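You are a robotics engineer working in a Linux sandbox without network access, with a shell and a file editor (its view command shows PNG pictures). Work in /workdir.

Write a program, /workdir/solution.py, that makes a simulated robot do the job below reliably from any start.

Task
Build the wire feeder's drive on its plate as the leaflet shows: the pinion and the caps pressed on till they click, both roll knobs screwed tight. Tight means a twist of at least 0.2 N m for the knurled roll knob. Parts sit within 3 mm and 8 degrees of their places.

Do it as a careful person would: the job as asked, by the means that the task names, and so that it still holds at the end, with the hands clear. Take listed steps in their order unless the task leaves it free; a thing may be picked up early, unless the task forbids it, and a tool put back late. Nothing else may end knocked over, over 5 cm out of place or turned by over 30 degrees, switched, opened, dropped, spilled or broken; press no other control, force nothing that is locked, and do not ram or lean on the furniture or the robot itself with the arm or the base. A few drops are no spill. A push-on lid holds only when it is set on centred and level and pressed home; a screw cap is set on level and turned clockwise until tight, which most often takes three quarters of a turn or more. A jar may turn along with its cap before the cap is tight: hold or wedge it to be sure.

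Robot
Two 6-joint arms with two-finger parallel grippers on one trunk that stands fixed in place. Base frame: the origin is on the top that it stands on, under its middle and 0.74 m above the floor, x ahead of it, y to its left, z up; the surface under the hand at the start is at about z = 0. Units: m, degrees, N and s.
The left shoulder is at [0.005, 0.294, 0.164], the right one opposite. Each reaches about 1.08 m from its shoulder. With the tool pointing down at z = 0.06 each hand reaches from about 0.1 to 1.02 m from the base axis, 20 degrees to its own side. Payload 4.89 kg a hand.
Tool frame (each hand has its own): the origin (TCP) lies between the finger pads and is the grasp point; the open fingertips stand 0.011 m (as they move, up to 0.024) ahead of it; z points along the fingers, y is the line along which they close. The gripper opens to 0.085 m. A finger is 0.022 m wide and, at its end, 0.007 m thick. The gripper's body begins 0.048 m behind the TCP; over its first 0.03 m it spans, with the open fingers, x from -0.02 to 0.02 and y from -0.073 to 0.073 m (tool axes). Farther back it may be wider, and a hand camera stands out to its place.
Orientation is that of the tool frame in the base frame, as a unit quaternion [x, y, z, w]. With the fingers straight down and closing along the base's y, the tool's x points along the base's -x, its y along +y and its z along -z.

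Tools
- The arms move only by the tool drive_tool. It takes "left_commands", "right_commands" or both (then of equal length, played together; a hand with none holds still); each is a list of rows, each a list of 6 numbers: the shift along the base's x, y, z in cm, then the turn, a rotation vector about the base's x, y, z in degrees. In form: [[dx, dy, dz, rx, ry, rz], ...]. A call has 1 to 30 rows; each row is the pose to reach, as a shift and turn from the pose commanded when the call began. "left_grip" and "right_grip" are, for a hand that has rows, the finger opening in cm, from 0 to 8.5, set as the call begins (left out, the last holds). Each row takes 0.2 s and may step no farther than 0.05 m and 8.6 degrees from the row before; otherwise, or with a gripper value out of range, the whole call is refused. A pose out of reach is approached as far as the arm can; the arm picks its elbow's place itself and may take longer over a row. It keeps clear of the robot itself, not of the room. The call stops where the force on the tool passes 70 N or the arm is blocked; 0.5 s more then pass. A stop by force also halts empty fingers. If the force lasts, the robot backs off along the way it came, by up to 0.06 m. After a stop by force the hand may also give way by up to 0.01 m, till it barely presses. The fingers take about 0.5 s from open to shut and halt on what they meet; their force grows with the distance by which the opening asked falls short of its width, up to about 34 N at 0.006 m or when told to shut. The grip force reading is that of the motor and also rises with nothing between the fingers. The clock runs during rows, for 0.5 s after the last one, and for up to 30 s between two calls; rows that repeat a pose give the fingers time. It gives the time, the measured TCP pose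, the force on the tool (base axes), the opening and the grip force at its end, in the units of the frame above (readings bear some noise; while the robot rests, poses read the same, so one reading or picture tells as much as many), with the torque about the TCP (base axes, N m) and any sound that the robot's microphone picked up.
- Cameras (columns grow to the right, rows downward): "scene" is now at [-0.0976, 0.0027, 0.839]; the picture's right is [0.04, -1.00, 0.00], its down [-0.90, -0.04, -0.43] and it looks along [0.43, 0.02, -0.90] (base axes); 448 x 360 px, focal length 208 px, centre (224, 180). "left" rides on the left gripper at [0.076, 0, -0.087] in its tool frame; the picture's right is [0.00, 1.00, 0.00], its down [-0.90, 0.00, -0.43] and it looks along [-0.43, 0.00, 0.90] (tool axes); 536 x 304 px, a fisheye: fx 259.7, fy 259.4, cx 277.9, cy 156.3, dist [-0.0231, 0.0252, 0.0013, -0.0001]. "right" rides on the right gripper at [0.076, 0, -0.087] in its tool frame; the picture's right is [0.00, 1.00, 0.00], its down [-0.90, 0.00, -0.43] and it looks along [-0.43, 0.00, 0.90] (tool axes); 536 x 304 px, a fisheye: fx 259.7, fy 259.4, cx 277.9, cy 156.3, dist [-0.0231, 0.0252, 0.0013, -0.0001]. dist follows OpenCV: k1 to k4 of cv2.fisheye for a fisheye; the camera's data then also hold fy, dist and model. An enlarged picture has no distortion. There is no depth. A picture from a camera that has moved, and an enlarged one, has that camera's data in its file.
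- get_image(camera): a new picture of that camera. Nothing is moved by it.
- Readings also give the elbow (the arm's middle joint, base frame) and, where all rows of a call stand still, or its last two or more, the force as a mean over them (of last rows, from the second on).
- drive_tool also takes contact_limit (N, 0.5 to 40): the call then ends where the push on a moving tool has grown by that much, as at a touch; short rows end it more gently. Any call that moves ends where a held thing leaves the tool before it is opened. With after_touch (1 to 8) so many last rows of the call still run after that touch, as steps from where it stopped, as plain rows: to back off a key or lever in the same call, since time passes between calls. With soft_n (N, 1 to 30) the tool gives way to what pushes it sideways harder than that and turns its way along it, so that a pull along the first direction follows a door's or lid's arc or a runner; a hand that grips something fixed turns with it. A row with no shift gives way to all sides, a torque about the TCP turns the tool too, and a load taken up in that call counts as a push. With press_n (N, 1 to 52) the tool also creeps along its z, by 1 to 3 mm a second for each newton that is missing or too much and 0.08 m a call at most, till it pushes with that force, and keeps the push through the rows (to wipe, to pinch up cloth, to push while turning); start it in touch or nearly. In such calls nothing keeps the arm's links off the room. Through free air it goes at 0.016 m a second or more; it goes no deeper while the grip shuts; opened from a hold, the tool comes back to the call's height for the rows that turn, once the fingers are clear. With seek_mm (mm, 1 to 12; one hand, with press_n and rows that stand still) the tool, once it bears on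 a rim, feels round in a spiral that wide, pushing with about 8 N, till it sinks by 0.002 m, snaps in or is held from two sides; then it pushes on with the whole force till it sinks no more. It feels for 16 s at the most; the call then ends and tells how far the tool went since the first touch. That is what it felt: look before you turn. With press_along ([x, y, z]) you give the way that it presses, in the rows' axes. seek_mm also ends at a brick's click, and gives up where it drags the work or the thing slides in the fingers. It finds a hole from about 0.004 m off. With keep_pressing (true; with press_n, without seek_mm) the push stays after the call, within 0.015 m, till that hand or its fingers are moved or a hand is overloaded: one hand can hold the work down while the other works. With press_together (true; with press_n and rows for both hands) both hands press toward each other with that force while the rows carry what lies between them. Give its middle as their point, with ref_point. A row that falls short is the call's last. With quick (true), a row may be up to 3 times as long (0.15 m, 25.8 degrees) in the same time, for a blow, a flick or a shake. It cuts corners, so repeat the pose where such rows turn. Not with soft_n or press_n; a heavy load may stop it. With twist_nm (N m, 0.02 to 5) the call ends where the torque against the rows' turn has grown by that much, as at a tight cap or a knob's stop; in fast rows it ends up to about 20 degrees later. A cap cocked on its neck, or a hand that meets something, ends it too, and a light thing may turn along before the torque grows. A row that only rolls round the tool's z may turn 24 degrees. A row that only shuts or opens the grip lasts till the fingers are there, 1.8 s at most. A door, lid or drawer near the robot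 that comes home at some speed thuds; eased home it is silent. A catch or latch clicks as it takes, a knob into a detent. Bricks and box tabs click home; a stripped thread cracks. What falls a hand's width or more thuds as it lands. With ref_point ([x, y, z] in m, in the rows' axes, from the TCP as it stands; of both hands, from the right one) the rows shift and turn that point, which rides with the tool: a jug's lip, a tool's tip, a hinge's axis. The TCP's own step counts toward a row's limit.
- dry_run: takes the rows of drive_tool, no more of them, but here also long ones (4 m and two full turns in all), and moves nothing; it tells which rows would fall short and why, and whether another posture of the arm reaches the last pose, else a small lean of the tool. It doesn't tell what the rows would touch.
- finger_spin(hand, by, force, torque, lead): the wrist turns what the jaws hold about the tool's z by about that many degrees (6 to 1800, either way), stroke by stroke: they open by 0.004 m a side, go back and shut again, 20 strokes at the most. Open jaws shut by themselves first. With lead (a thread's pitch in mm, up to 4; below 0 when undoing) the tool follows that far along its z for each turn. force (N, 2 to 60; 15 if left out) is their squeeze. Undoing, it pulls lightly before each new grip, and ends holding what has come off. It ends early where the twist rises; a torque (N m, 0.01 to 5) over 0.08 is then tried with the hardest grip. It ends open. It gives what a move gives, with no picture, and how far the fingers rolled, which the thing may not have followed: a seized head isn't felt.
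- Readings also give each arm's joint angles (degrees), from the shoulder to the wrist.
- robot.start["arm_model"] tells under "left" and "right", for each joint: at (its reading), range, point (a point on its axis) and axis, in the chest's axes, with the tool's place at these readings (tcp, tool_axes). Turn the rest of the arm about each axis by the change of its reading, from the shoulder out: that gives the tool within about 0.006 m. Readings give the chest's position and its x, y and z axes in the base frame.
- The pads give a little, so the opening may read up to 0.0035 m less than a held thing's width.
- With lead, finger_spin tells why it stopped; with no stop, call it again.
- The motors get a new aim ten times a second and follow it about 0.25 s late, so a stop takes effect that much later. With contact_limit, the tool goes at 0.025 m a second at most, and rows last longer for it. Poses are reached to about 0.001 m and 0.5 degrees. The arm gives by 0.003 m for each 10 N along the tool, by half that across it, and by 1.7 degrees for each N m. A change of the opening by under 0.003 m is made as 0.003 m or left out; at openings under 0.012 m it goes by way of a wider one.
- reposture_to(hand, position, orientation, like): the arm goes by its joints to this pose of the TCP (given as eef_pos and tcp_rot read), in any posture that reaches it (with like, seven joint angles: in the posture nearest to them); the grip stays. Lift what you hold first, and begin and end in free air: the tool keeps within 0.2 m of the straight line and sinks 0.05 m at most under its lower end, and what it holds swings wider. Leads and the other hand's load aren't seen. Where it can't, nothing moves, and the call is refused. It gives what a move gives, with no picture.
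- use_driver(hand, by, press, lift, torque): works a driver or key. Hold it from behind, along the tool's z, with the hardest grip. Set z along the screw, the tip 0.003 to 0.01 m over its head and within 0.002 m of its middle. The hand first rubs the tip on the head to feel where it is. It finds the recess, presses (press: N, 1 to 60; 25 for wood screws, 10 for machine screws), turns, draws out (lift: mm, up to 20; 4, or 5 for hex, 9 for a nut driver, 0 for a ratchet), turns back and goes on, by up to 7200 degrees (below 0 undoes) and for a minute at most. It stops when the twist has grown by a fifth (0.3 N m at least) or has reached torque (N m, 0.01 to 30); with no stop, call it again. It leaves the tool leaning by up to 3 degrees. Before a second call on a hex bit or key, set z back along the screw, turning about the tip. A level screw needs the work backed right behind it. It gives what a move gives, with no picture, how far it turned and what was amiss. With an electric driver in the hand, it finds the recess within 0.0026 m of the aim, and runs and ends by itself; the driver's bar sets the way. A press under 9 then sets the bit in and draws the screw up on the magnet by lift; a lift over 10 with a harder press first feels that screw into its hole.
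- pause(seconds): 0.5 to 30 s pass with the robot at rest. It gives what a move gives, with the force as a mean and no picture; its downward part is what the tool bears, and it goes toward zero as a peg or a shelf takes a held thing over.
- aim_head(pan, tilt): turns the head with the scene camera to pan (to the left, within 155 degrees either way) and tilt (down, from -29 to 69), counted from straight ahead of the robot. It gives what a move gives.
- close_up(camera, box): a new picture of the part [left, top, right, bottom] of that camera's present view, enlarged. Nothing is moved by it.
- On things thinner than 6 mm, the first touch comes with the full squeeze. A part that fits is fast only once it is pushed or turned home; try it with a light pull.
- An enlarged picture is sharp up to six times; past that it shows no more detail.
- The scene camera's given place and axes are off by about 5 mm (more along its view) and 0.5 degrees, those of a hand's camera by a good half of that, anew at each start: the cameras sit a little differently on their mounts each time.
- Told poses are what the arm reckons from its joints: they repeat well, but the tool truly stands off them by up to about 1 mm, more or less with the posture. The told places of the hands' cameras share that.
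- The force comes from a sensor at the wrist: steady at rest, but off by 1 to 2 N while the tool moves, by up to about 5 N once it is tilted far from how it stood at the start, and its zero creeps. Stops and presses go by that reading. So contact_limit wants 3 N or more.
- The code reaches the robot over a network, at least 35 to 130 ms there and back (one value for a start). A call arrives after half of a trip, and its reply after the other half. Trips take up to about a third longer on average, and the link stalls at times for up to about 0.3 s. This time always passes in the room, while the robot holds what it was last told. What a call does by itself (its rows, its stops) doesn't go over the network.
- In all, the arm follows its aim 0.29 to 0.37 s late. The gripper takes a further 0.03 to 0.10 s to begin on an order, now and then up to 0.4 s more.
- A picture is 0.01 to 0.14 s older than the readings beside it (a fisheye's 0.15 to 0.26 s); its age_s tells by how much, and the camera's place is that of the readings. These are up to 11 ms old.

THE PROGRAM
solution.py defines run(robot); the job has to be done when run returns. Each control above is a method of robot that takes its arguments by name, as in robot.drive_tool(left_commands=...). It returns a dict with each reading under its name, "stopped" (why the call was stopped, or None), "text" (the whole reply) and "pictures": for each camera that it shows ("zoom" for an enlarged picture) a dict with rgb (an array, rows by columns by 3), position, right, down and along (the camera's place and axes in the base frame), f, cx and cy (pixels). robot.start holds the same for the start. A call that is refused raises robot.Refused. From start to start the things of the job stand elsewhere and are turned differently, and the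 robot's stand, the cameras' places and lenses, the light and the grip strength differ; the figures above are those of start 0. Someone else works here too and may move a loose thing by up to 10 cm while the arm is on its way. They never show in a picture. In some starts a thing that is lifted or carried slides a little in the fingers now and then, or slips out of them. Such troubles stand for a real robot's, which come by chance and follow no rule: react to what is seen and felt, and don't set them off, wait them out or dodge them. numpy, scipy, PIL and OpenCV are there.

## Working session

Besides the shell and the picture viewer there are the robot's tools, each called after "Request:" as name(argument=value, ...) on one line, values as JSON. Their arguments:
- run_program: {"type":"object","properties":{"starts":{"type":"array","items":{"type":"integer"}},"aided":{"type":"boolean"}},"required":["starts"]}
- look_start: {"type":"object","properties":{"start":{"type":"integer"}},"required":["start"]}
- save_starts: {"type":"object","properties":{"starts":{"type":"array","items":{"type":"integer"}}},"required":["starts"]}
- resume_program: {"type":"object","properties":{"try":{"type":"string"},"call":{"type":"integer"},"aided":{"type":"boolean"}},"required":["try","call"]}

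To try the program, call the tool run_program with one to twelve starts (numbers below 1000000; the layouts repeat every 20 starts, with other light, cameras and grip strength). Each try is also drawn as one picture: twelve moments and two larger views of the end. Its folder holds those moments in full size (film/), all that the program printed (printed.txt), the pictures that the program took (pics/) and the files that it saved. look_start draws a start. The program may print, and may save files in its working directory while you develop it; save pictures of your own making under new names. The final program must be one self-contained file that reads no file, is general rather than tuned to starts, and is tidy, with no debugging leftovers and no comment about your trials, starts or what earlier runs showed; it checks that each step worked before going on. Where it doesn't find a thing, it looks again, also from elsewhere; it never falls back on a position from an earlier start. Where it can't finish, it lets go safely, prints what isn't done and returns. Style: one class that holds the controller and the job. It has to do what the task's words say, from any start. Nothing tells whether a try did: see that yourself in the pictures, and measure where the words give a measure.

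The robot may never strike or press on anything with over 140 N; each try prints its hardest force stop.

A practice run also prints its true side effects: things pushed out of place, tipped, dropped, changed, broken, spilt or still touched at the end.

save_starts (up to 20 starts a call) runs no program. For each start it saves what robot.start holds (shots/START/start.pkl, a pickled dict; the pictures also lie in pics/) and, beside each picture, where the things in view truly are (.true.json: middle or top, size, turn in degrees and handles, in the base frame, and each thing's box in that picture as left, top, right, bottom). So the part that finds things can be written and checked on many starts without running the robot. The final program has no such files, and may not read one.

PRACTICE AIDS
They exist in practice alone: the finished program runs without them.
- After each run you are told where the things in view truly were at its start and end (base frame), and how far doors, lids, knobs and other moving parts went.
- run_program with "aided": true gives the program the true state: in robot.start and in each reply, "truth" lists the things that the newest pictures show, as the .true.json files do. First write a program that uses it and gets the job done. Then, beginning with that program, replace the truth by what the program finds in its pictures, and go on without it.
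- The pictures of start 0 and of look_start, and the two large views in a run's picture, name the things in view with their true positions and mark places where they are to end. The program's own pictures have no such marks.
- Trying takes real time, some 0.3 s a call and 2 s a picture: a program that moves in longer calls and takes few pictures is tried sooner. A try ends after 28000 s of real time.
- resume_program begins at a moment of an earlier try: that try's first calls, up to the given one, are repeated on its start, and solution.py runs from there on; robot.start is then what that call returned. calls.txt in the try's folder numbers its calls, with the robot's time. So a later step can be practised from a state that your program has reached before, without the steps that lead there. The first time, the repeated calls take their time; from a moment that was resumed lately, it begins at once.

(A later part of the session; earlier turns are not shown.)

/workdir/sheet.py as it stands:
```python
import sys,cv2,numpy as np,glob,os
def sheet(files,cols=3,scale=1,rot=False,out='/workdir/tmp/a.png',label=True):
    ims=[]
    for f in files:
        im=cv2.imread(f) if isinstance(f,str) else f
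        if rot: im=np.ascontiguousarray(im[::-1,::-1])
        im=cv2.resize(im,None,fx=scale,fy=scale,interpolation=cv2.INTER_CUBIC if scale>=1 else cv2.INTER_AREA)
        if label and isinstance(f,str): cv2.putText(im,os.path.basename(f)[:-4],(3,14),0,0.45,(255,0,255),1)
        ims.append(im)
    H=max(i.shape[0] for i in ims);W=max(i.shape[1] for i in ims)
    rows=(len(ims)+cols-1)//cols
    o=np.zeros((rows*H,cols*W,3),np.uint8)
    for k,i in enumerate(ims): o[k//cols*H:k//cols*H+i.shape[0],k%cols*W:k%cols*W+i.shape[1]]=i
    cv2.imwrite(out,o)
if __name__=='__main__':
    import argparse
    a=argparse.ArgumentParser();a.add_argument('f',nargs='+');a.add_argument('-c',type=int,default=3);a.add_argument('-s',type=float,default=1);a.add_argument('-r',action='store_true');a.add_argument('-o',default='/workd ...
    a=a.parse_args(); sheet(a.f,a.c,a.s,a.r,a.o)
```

```bash
cd /workdir && grep -vE "locate pick|look_at|reaches|  pick |seated True" runs/017_start2/log.txt | sed 's/np.float64//g; s/the commanded pose.*one//' | cut -c1-170 | tail -n +12 | head -150
```

```text
  99.8   119 SEAT 1 left roll gear
 102.4   127   plan_fitting (([335.0, -262.4, 25.3, 50.0, 0.0], 4.0, 0.039), (0.89))
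 112.2   134   feel_down (-1.2, 0.0488)
 120.2   150     locate aim o7 q 0.81 shift [0.1, -0.1, -0.3] yaw -0.1 tilt 0.2 truth ([-0.1, 0.2, 0.6], 0)
 120.2   150   aim ([289.8, -62.2, 91.3, 68.1, 0.1], -0.6)
 127.3   161   feel_down (0.0, 0.0389)
 131.0   167     locate seated o8 q 0.85 shift [0.2, -0.1, 0.2] yaw -0.2 tilt 0.3 truth ([0.0, -0.1, -0.2], 0)
 132.3   168 SEAT 2 right roll gear
 134.9   176   plan_fitting (([426.8, 22.3, 25.3, 40.0, 0.0], 4.0, 0.039), (0.78))
 144.5   183   feel_down (-1.0, 0.0492)
 147.6   188   call ('drive_tool', None, 'stopped in row 3 (right hand): the held thing left the tool; , [427.2, 21.1, 69.8], [-0.4, 0.8, -0.4], 0.0)
 150.7   191   !! insert it is not in the fingers
 154.5   194   let_go 
 158.4   211   survey (18, True)
 169.8   219   plan_fitting (([425.6, 23.9, 25.3, 40.0, 0.0], 4.0, 0.039), (0.77))
 179.5   224   feel_down (-1.1, 0.0492)
 187.6   236     locate aim o13 q 0.54 shift [0.0, 0.0, -0.1] yaw 2.2 tilt 0.3 truth ([0.7, 0.2, -0.3], 0)
 187.6   236   aim ([290.3, -137.3, 91.4, 88.5, -0.0], 2.4)
 193.2   242   feel_down (22.1, 0.0383)
 195.5   245   call ('drive_tool', 10, '', None, None, [290.2, -137.6, 91.2], [-2.7, -1.0, 9.8], 0.0383)
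 199.6   251     locate seated o14 q 0.66 shift [0.3, -0.0, 0.3] yaw -0.2 tilt 0.1 truth ([-0.0, -0.3, -0.5], 0)
 200.8   252 SEAT 3 outlet guide
 204.5   257   plan_fitting (None, (0.76))
 204.5   259   plan_moving (([215.3, -366.2, 37.8, 79.0, -40.0], 8.0),)
 214.6   267   feel_down (-1.1, 0.0257)
 226.0   283   feel_down (5.4, 0.0158)
 228.8   286   set_aside [151.9, -110.9, 85.2, 90.2, -40.0]
 231.6   291   plan_fitting (([152.2, -125.7, 36.5, 90.0, 0.0], 8.0, 0.016), (0.72))
 239.0   299   feel_down (-1.5, 0.0257)
 251.9   317     locate aim o19 q 0.69 shift [-0.2, -0.0, -1.8] yaw -2.3 tilt 0.4 truth ([0.8, 0.5, 2.2], 0)
 251.9   317   aim ([311.0, -180.6, 103.9, -87.6, -0.2], 8.0)
 257.3   323   feel_down (1.5, 0.0158)
 261.0   327     locate seated o20 q 0.93 shift [-0.2, 0.1, 0.3] yaw 0.6 tilt 0.2 truth ([0.4, -0.9, -0.4], 0)
 262.3   328 SEAT 4 centre guide
 267.3   334   plan_fitting (None, (0.74))
 267.3   335   plan_moving (([246.3, -261.0, 39.5, -51.0, -15.0], 8.0),)
 277.1   341   feel_down (-1.2, 0.0221)
 289.4   359   feel_down (3.1, 0.0119)
 292.6   362   set_aside [155.1, -127.7, 84.3, 53.0, -15.0]
 295.1   366   plan_fitting (([151.6, -132.0, 37.5, 54.0, 0.0], 8.0, 0.012), (0.7))
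 302.4   374   feel_down (-1.4, 0.0221)
 310.9   389     locate aim o25 q 0.94 shift [0.0, -0.0, -0.6] yaw 4.1 tilt 0.3 truth ([-0.1, -0.6, 1.1], 1)
 310.9   389   aim ([310.2, -100.0, 103.9, 87.1, 0.2], 3.3)
 316.1   395   feel_down (2.6, 0.0119)
 318.4   398   call ('drive_tool', 10, '', None, None, [309.4, -99.5, 106.3], [-2.4, -0.8, 8.1], 0.0119)
 320.7   403     locate aim o26 q 0.97 shift [0.1, -0.1, -0.4] yaw -1.5 tilt 0.4 truth ([-0.2, -0.4, 1.2], 0)
 320.7   403   aim ([309.9, -100.3, 104.0, 88.6, 0.4], 3.3)
 326.0   409   feel_down (-0.4, 0.0119)
 330.5   414     locate seated o27 q 0.99 shift [-0.0, -0.1, -0.3] yaw -1.5 tilt 0.4 truth ([0.2, 0.1, 1.0], 0)
 331.8   415 SEAT 5 inlet guide
 334.4   420   plan_fitting (([343.6, 43.7, 36.5, 79.0, 0.0], 8.0, 0.016), (0.85))
 343.1   427   feel_down (-1.1, 0.0264)
 344.6   428   !! pick it is not in the fingers
 348.7   431   let_go 
 353.2   451   survey (15, True)
 364.0   458   plan_fitting (([285.4, 81.0, 36.5, -107.0, 0.0], 8.0, 0.016), (0.59))
 373.5   464   feel_down (-0.8, 0.0261)
 381.8   476     locate aim o31 q 0.77 shift [-0.0, 0.0, -0.5] yaw -0.4 tilt 0.4 truth ([0.5, -0.1, 0.2], 0)
 381.8   476   aim ([309.9, -21.1, 102.9, -90.8, 0.1], 7.7)
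 387.1   482   feel_down (2.8, 0.0158)
 389.3   484   call ('drive_tool', 10, '', None, None, [310.2, -20.4, 102.7], [-2.5, 3.7, 10.4], 0.0158)
 393.6   489     locate seated o32 q 0.88 shift [0.3, 0.2, 0.7] yaw -0.9 tilt 0.1 truth ([0.7, 0.5, -0.5], 0)
 394.9   490 SEAT 6 left pressure arm
 397.9   498   plan_fitting (([428.8, 119.2, 38.5, -30.0, 0.0], 8.0, 0.008), (0.73))
 407.7   505   feel_down (-1.6, 0.0185)
 415.2   518     locate aim o35 q 0.84 shift [0.1, 0.1, 0.1] yaw 0.4 tilt 0.4 truth ([1.2, 0.9, 0.5], 0)
 415.2   518   aim ([329.6, -61.8, 103.7, -18.0, -0.5], 6.9)
 422.4   528   feel_down (0.1, 0.0079)
 426.9   534     locate seated o36 q 0.73 shift [0.1, 0.1, 0.3] yaw -0.9 tilt 0.2 truth ([1.6, 0.6, 0.6], 0)
 428.2   535 SEAT 7 right pressure arm
 435.0   546   plan_fitting (([417.1, -297.5, 38.5, 0.0, 0.0], 8.0, 0.008), (0.78))
 445.0   555   feel_down (-1.1, 0.0182)
 452.5   567     locate aim o39 q 0.85 shift [0.2, 0.1, 1.0] yaw 0.1 tilt 1.0 truth ([0.7, -0.5, -1.3], 0)
 452.5   567   aim ([330.8, -138.2, 103.5, 24.1, -1.1], 5.9)
 459.8   576   feel_down (0.8, 0.0079)
 464.3   581     locate seated o40 q 0.76 shift [0.2, 0.2, 0.3] yaw 0.1 tilt 0.3 truth ([-0.4, -0.6, 0.5], 0)
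 465.7   582 SEAT 8 left spring tensioner
 469.3   588   plan_fitting (([354.4, -506.0, 33.4, -34.5, 0.0], 8.0, 0.018000000000000002), (0.67))
 477.8   595   feel_down (-1.1, 0.0284)
 487.9   610     locate aim o43 q 0.74 shift [-0.1, -0.1, -1.1] yaw 2.0 tilt 0.7 truth ([-0.0, -0.7, 1.5], 1)
 487.9   610   aim ([379.3, -18.1, 100.6, -1.7, 0.2], 5.4)
 491.5   614   feel_down (-1.2, 0.0182)
 495.2   619     locate seated o44 q 0.80 shift [0.1, 0.2, -1.1] yaw -2.3 tilt 0.7 truth ([0.0, -0.3, 1.1], 0)
 496.6   620 SEAT 9 right spring tensioner
 507.0   642   survey (11, True)
 518.1   661   survey (11, True)
 529.4   678   survey (11, True)
 540.3   696   survey (11, True)
 551.2   715   survey (11, True)
 560.4   720   let_go 
 563.5   734   survey (11, True)
 574.7   753   survey (11, True)
 585.5   771   survey (11, True)
 592.4   776   plan_fitting (([481.0, 265.0, 33.4, 31.5, 0.0], 8.0, 0.018000000000000002), (0.47))
 601.2   783   feel_down (-0.5, 0.0284)
 611.2   796     locate aim o47 q 0.64 shift [-0.0, 0.1, -1.5] yaw -1.5 tilt 0.4 truth ([0.4, -0.7, 1.3], 1)
 611.2   796   aim ([378.1, -181.2, 101.4, -0.0, 0.3], 6.1)
 617.0   802   feel_down (-0.4, 0.0182)
 620.9   806     locate seated o48 q 0.69 shift [0.1, -0.2, -1.4] yaw -1.8 tilt 0.5 truth ([0.7, -0.7, 1.5], 0)
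 622.2   807 SEAT 10 left feed roll
 629.5   816   plan_fitting (([349.3, -327.4, 26.9, -10.0, 0.0], 5.4, 0.0385), (0.76))
 639.3   823   feel_down (-1.5, 0.0485)
 647.6   835     locate aim o51 q 0.79 shift [-0.0, -0.1, 0.2] yaw -0.0 tilt 0.2 truth ([0.6, -0.2, -0.5], 0)
 647.6   835   aim ([290.2, -62.7, 102.3, 1.9, 0.2], 1.4)
 653.2   842   feel_down (12.4, 0.0383)
 655.5   847   call ('drive_tool', 10, '', None, None, [290.1, -62.4, 102.6], [-3.7, -1.3, 8.9], 0.0383)
 660.4   852     locate seated o52 q 0.94 shift [0.2, -0.0, -0.1] yaw -0.3 tilt 0.2 truth ([-0.3, 0.2, -0.0], 0)
 661.7   853 SEAT 11 right feed roll
 668.4   864   plan_fitting (([353.1, 143.6, 26.9, -20.0, 0.0], 5.4, 0.0385), (0.91))
 678.3   869   feel_down (-1.8, 0.0488)
 687.1   881     locate aim o55 q 0.69 shift [0.0, 0.0, 0.7] yaw 0.0 tilt 0.2 truth ([1.1, -1.1, -1.0], 0)
 687.1   881   aim ([290.7, -138.8, 101.3, -87.5, 0.1], 0.1)
 693.5   887   feel_down (1.0, 0.038)
 697.2   891     locate seated o56 q 0.88 shift [0.3, -0.2, -0.1] yaw -0.6 tilt 0.2 truth ([0.7, 0.7, 0.2], 0)
 698.5   892 SEAT 12 left pressure roll
 705.4   903   plan_fitting (([330.3, -406.5, 28.4, -30.0, 0.0], 6.9, 0.038), (0.92))
 715.2   910   feel_down (-0.7, 0.0485)
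 723.9   924     locate aim o59 q 0.89 shift [-0.0, 0.1, -0.3] yaw 0.0 tilt 0.2 truth ([0.1, 0.1, 0.4], 0)
 723.9   924   aim ([330.0, -62.5, 104.9, -1.4, -0.1], 2.0)
 728.0   928   feel_down (-0.2, 0.0383)
 732.5   933     locate seated o60 q 0.92 shift [0.1, -0.2, -0.0] yaw 0.1 tilt 0.1 truth ([0.0, 0.2, -0.0], 0)
 733.8   934 SEAT 13 right pressure roll
 740.3   947   plan_fitting (([345.8, 215.6, 28.4, -10.0, 0.0], 6.9, 0.038), (0.9))
 749.9   955   feel_down (-0.9, 0.0479)
 758.7   970     locate aim o63 q 0.61 shift [-0.0, 0.1, -0.3] yaw 0.0 tilt 0.3 truth ([0.4, 1.0, -0.0], 0)
 758.7   970   aim ([329.9, -137.4, 105.2, 2.1, 0.2], 2.3)
 765.3   978   feel_down (-0.5, 0.038)
 769.8   982     locate seated o64 q 0.95 shift [0.2, 0.9, -0.1] yaw 0.1 tilt 0.4 truth ([0.1, 0.6, 0.3], 0)
 771.0   983 SEAT 14 left roll knob
 778.5   991   plan_fitting (None, (0.89))
 778.5   994   plan_moving (([227.7, -303.7, 32.5, 0.0, -15.0], 7.3),)
 787.3  1002   feel_down (-1.9, 0.0376)
 797.7  1019   feel_down (3.3, 0.0267)
 800.3  1021   set_aside [341.5, -297.1, 76.9, 5.4, -15.2]
 802.7  1029   plan_fitting (([334.6, -297.4, 30.5, 0.0, 0.0], 7.4, 0.027), (0.86))
 812.8  1037   feel_down (-0.9, 0.0373)
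 820.8  1052     locate aim o69 q 0.92 shift [-0.0, 0.0, 3.6] yaw -0.1 tilt 0.3 truth ([-119.2, 179.1, -111.4], 0)
 820.8  1052   aim ([290.5, -61.7, 116.9, 36.2, 0.1], 3.4)
 825.8  1059   feel_down (8.0, 0.0267)
 828.1  1062   call ('drive_tool', 5, '', None, None, [290.2, -62.1, 124.9], [-1.1, 0.1, 3.1], 0.0267)
 878.3  1126   call ('finger_spin', None, '', None, 720.0, [289.9, -62.3, 122.6], [-0.7, 1.5, 0.2], 0.0409)
 929.4  1194   call ('finger_spin', None, '', None, 720.0, [289.8, -62.8, 120.2], [-0.8, 1.3, -0.2], 0.0409)
 981.0  1282   call ('finger_spin', None, '', None, 720.0, [290.5, -62.6, 117.5], [-0.9, 0.6, -0.2], 0.0409)
 993.3  1303   call ('finger_spin', None, 'the twist at the wrist rose to the torque asked for', None, 16.0, [290.6, -62.6, 117.8], [-1.5, 1.2, -0.3], 0.0409)
 996.4  1308     locate seated o70 q 0.86 shift [-0.0, -0.0, 0.1] yaw 6.9 tilt 0.2 truth ([-119.0, 179.0, -90.0], 0)
 997.6  1309 SEAT 15 right roll knob
1005.0  1322   plan_fitting (([169.5, 116.8, 30.5, -50.0, 0.0], 7.4, 0.027), (0.8))
1014.5  1330   feel_down (-1.3, 0.0376)
1022.9  1346     locate aim o73 q 0.90 shift [-0.1, -0.0, 0.1] yaw 0.0 tilt 0.2 truth ([0.3, 0.4, -0.0], 0)
1022.9  1346   aim ([290.4, -139.4, 120.0, -61.3, -0.3], 4.9)
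```

```bash
cd /workdir && grep -A60 "SEAT 15" runs/017_start2/log.txt | grep -vE "look_at|reaches|  pick |seated True" | sed 's/np.float64//g; s/the commanded pose.*one//' | cut -c1-170 | tail -n +6; grep -A30 "SEAT 16" runs/017_start2/log.txt >/dev/null; tail -42 runs/017_start2/log.txt | grep -E "aim|snap|seated|SEAT|feel|!!" | cut -c1-150; grep -E "locate pick o(1[5-8]|2[1-4]|4[12]|4[56]|6[5-8])" runs/017_start2/log.txt | cut -c1-150; grep -A32 "SEAT 3" runs/017_start7/log.txt | grep -vE "look_at|reaches|  pick |seated True" | sed 's/np.float64//g; s/the commanded pose.*one//' | cut -c1-170
```

```text
1022.9  1346     locate aim o73 q 0.90 shift [-0.1, -0.0, 0.1] yaw 0.0 tilt 0.2 truth ([0.3, 0.4, -0.0], 0)
1022.9  1346   aim ([290.4, -139.4, 120.0, -61.3, -0.3], 4.9)
1028.0  1352   feel_down (7.7, 0.0271)
1030.2  1355   call ('drive_tool', 5, '', None, None, [290.1, -138.9, 127.7], [-2.8, 1.8, 3.1], 0.0271)
1080.2  1405   call ('finger_spin', None, '', None, 720.0, [290.6, -139.0, 124.9], [0.3, 0.1, -0.3], 0.0409)
1131.7  1457   call ('finger_spin', None, '', None, 720.0, [289.4, -138.4, 122.5], [0.3, -0.3, -0.6], 0.0409)
1184.8  1527   call ('finger_spin', None, '', None, 720.0, [289.5, -138.5, 119.9], [1.6, -0.3, -0.2], 0.0409)
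1198.2  1545   call ('finger_spin', None, 'the twist at the wrist rose to the torque asked for', None, 9.0, [289.8, -138.6, 120.0], [1.5, -0.7, -0.7], 0.0409)
1200.6  1548     locate seated o74 q 0.88 shift [-0.0, -0.0, 0.2] yaw 3.6 tilt 0.2 truth ([0.8, 0.4, -0.1], 0)
1201.9  1549 SEAT 16 left axle cap
1208.8  1563   plan_fitting (([395.4, -412.0, 26.8, -20.0, 0.0], 3.1, 0.02), (0.91))
1213.5  1566     locate pick o75 q 0.93 shift [-0.1, 0.2, 0.0] yaw -0.1 tilt 0.0 truth ([56.7, 626.8, -0.0], 0)
1218.7  1570   feel_down (-1.0, 0.03)
1220.2  1572     locate pick o76 q 0.94 shift [-0.2, 0.4, -0.0] yaw -0.1 tilt 0.0 truth ([57.0, 626.4, -0.0], 0)
1227.6  1583     locate aim o77 q 0.93 shift [0.0, -0.1, 0.1] yaw 0.0 tilt 0.2 truth ([122.0, 277.4, -108.5], 0)
1227.6  1583   aim ([330.1, -62.6, 116.7, 36.3, -0.4], 2.9)
1233.0  1589   feel_down (1.9, 0.0201)
1235.3  1594   call ('drive_tool', 30, '', 'snap', None, [330.3, -62.2, 116.4], [-7.9, -3.9, 29.0], 0.0201)
1239.6  1599     locate seated o78 q 0.87 shift [0.2, -0.1, 1.8] yaw -0.0 tilt 0.1 truth ([121.8, 276.9, -91.7], 0)
1240.9  1600 SEAT 17 right axle cap
1247.4  1612   plan_fitting (([452.1, 213.9, 26.8, -10.0, 0.0], 3.1, 0.02), (0.89))
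1251.9  1615     locate pick o79 q 0.92 shift [-0.5, 0.0, 0.0] yaw -0.0 tilt 0.0 truth ([0.4, 1.0, -0.0], 0)
1257.1  1619   feel_down (-1.1, 0.03)
1258.6  1622     locate pick o80 q 0.94 shift [-0.4, -0.8, -0.0] yaw 0.2 tilt 0.0 truth ([0.8, 0.9, -0.0], 0)
1266.1  1635     locate aim o81 q 0.95 shift [-0.0, -0.0, 0.4] yaw 0.0 tilt 0.3 truth ([1.3, 0.4, -0.8], 0)
1266.1  1635   aim ([330.1, -138.4, 116.1, -46.3, -0.5], 2.3)
1271.1  1642   feel_down (9.4, 0.0195)
1273.4  1647   call ('drive_tool', 10, '', None, None, [330.3, -139.0, 125.5], [-0.7, -1.7, 8.7], 0.0195)
1275.7  1651     locate aim o82 q 0.89 shift [-0.0, -0.0, 0.0] yaw 0.0 tilt 0.2 truth ([1.5, -0.2, -0.3], 0)
1275.7  1651   aim ([330.1, -138.6, 116.0, -46.3, -0.6], 2.2)
1281.2  1659   feel_down (2.4, 0.0195)
1283.5  1664   call ('drive_tool', 30, '', 'snap', None, [329.9, -138.9, 115.9], [-2.9, 5.7, 29.0], 0.0195)
1288.2  1670     locate seated o83 q 0.92 shift [-0.1, -0.1, 1.0] yaw -0.0 tilt 0.2 truth ([1.2, 0.7, 0.1], 0)
1289.5  1671 SEAT 18 left pivot cap
1297.0  1678   plan_fitting (None, (0.94))
1297.0  1680   plan_moving (([181.5, -463.2, 28.3, -40.0, -40.0], 2.7),)
1300.6  1683     locate pick o84 q 0.96 shift [-0.3, 0.2, 0.0] yaw 0.2 tilt 0.0 truth None
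1305.2  1686   feel_down (-1.4, 0.0277)
1306.7  1689     locate pick o85 q 0.99 shift [0.3, -0.0, -0.0] yaw -0.2 tilt 0.0 truth None
1316.2  1707   feel_down (3.2, 0.0168)
1319.0  1711   set_aside [365.6, -492.1, 73.0, -39.8, -39.8]
1305.2  1686   feel_down (-1.4, 0.0277)
1316.2  1707   feel_down (3.2, 0.0168)
1332.5  1733   feel_down (-0.7, 0.0267)
1341.6  1755     locate aim o88 q 0.92 shift [0.0, -0.0, 0.7] yaw -0.0 tilt 0.1 truth None
1341.6  1755   aim ([362.1, -82.3, 116.5, 20.2, 0.1], 2.5)
1347.0  1766   feel_down (2.1, 0.0168)
1349.3  1772   call ('drive_tool', 30, '', 'snap', None, [362.1, -82.2, 116.6], [-8.2, -3.9, 27.2], 0.0168)
1354.2  1780     locate seated o89 q 0.95 shift [-0.0, -0.1, 0.8] yaw 0.0 tilt 0.2 truth None
1354.2  1780   seated True
1355.5  1781 SEAT 19 right pivot cap
1370.5  1801   feel_down (-1.3, 0.0277)
1380.8  1823   feel_down (3.2, 0.0168)
1396.4  1846   feel_down (-0.9, 0.0267)
1405.1  1867     locate aim o94 q 0.69 shift [0.0, 0.0, 0.7] yaw -0.0 tilt 0.4 truth None
1405.1  1867   aim ([361.8, -118.8, 116.0, -48.3, 0.1], 2.2)
1410.6  1876   feel_down (2.6, 0.0165)
1412.9  1881   call ('drive_tool', 30, '', 'snap', None, [361.8, -118.3, 116.9], [-4.8, 6.0, 29.4], 0.0165)
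1417.8  1889     locate seated o95 q 0.94 shift [0.1, -0.0, 0.7] yaw -0.2 tilt 0.2 truth None
1417.8  1889   seated True
 209.4   263     locate pick o15 q 0.86 shift [-0.2, -0.3, 0.0] yaw 0.9 tilt 0.0 truth ([0.5, -0.6, 0.1], 0)
 216.1   270     locate pick o16 q 0.52 shift [-0.4, -0.4, 0.0] yaw -10.4 tilt 0.0 truth ([-0.7, -0.0, 0.1], 0)
 234.4   295     locate pick o17 q 0.83 shift [0.1, 0.1, 0.0] yaw -0.0 tilt 0.0 truth ([-0.3, -0.8, 0.1], 0)
 240.5   303     locate pick o18 q 0.77 shift [1.2, -0.7, -0.0] yaw -0.3 tilt 0.0 truth ([-0.4, -0.1, 0.1], 0)
 272.5   338     locate pick o21 q 0.82 shift [-0.2, 0.3, -0.0] yaw 0.3 tilt 0.0 truth ([0.8, -0.2, 0.7], 0)
 278.6   344     locate pick o22 q 0.67 shift [-2.2, -1.2, -0.0] yaw 7.1 tilt 0.0 truth ([3.0, 0.9, 0.7], 0)
 297.8   369     locate pick o23 q 0.95 shift [0.5, -0.3, -0.0] yaw -1.3 tilt 0.0 truth ([-0.1, 0.3, 0.7], 0)
 303.8   377     locate pick o24 q 0.92 shift [0.3, 0.3, -0.0] yaw -1.3 tilt 0.0 truth ([-0.4, -1.0, 0.7], 0)
 472.5   591     locate pick o41 q 0.85 shift [0.0, 1.2, 0.0] yaw -0.1 tilt 0.0 truth ([0.1, -0.5, 0.1], 0)
 479.3   599     locate pick o42 q 0.58 shift [1.1, 0.0, -0.0] yaw -0.2 tilt 0.0 truth ([0.1, -0.6, 0.1], 0)
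 596.5   780     locate pick o45 q 0.73 shift [-0.7, 0.6, -0.0] yaw -0.5 tilt 0.0 truth ([1.2, 0.9, 0.1], 0)
 602.6   787     locate pick o46 q 0.66 shift [0.5, 0.7, 0.0] yaw 1.5 tilt 0.0 truth ([0.7, 0.2, 0.1], 0)
 782.8   998     locate pick o65 q 0.91 shift [0.0, -0.6, 0.0] yaw 2.3 tilt 0.0 truth ([-50.5, 421.3, 0.1], 0)
 788.8  1005     locate pick o66 q 0.92 shift [-0.6, 0.4, -0.0] yaw 0.4 tilt 0.0 truth ([-49.9, 420.9, 0.1], 0)
 807.6  1032     locate pick o67 q 0.93 shift [0.0, -0.4, 0.0] yaw 1.9 tilt 0.0 truth ([-163.7, 414.7, 0.1], 0)
 814.3  1040     locate pick o68 q 0.91 shift [-0.2, 0.3, -0.0] yaw 0.3 tilt 0.0 truth ([-163.4, 414.5, 0.1], 0)
 176.2   214 SEAT 3 outlet guide
 179.1   218   plan_fitting (None, (0.74))
 179.1   218   plan_moving (([167.4, -246.2, 38.8, 109.0, -28.0], 8.0),)
 183.2   222     locate pick o13 q 0.92 shift [1.1, -0.6, -0.0] yaw -0.8 tilt 0.0 truth ([-0.0, 0.7, 0.1], 0)
 187.9   224   feel_down (-1.4, 0.0264)
 189.5   227     locate pick o14 q 0.62 shift [-1.5, -1.6, -0.0] yaw -13.6 tilt 0.0 truth ([1.0, 0.3, 0.1], 0)
 199.2   239   feel_down (3.0, 0.0161)
 201.9   241   set_aside [146.9, -112.5, 83.2, 53.7, -28.0]
 204.6   246   plan_fitting (([139.0, -123.4, 36.5, 54.0, 0.0], 8.0, 0.016), (0.66))
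 207.5   249     locate pick o15 q 0.91 shift [-0.6, -0.0, -0.0] yaw -0.8 tilt 0.0 truth ([1.2, 0.6, 0.1], 0)
 212.2   253   feel_down (-1.1, 0.0264)
 213.8   257     locate pick o16 q 0.76 shift [-0.8, 1.1, -0.0] yaw 0.8 tilt 0.0 truth ([0.9, -0.4, 0.1], 0)
 224.6   271     locate aim o17 q 0.49 shift [0.8, 0.1, -1.4] yaw 6.1 tilt 0.3 truth ([-1.1, -0.1, 1.7], 0)
 224.6   271   aim ([307.2, -79.3, 103.2, -97.0, 0.2], 8.0)
 229.8   277   feel_down (4.2, 0.0161)
 232.2   280   call ('drive_tool', 10, '', None, None, [307.4, -79.7, 107.4], [-2.3, -2.0, 10.4], 0.0161)
 234.6   285     locate aim o18 q 0.48 shift [0.6, 0.0, -0.6] yaw 3.6 tilt 0.4 truth ([-1.1, -0.8, 2.2], 1)
 234.6   285   aim ([306.4, -79.1, 103.6, -100.5, 0.3], 8.0)
 239.8   292   feel_down (3.6, 0.0161)
 242.1   295   call ('drive_tool', 10, '', None, None, [307.1, -79.3, 107.1], [-1.8, -1.6, 8.0], 0.0161)
 244.5   299     locate aim o19 q 0.49 shift [-0.0, 0.0, 0.2] yaw 0.1 tilt 0.0 truth ([-0.5, 0.1, 1.4], 0)
 244.5   299   aim ([306.8, -79.2, 103.6, -100.7, 0.2], 8.0)
 247.5   303   feel_down (3.7, 0.0161)
 264.9   323   call ('drive_tool', 10, '', None, None, [308.8, -80.0, 107.4], [-2.5, 2.1, 5.4], 0.0161)
 266.0   325   !! insert it does not go on to its place
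 278.5   337   feel_down (1.4, 0.0161)
 281.4   340   set_aside [147.6, -85.3, 81.6, 48.9, 0.3]
 282.9   341   let_go 
```

```bash
cd /workdir/runs/017_start2 && rm -f ../../tmp/a.png && python ../../sheet.py o018_pick.jpg o019_aim.jpg o024_pick.jpg o025_aim.jpg o042_pick.jpg o043_aim.jpg o068_pick.jpg o069_aim.jpg -c 4 -s 0.85
```

```text
(no output)
```

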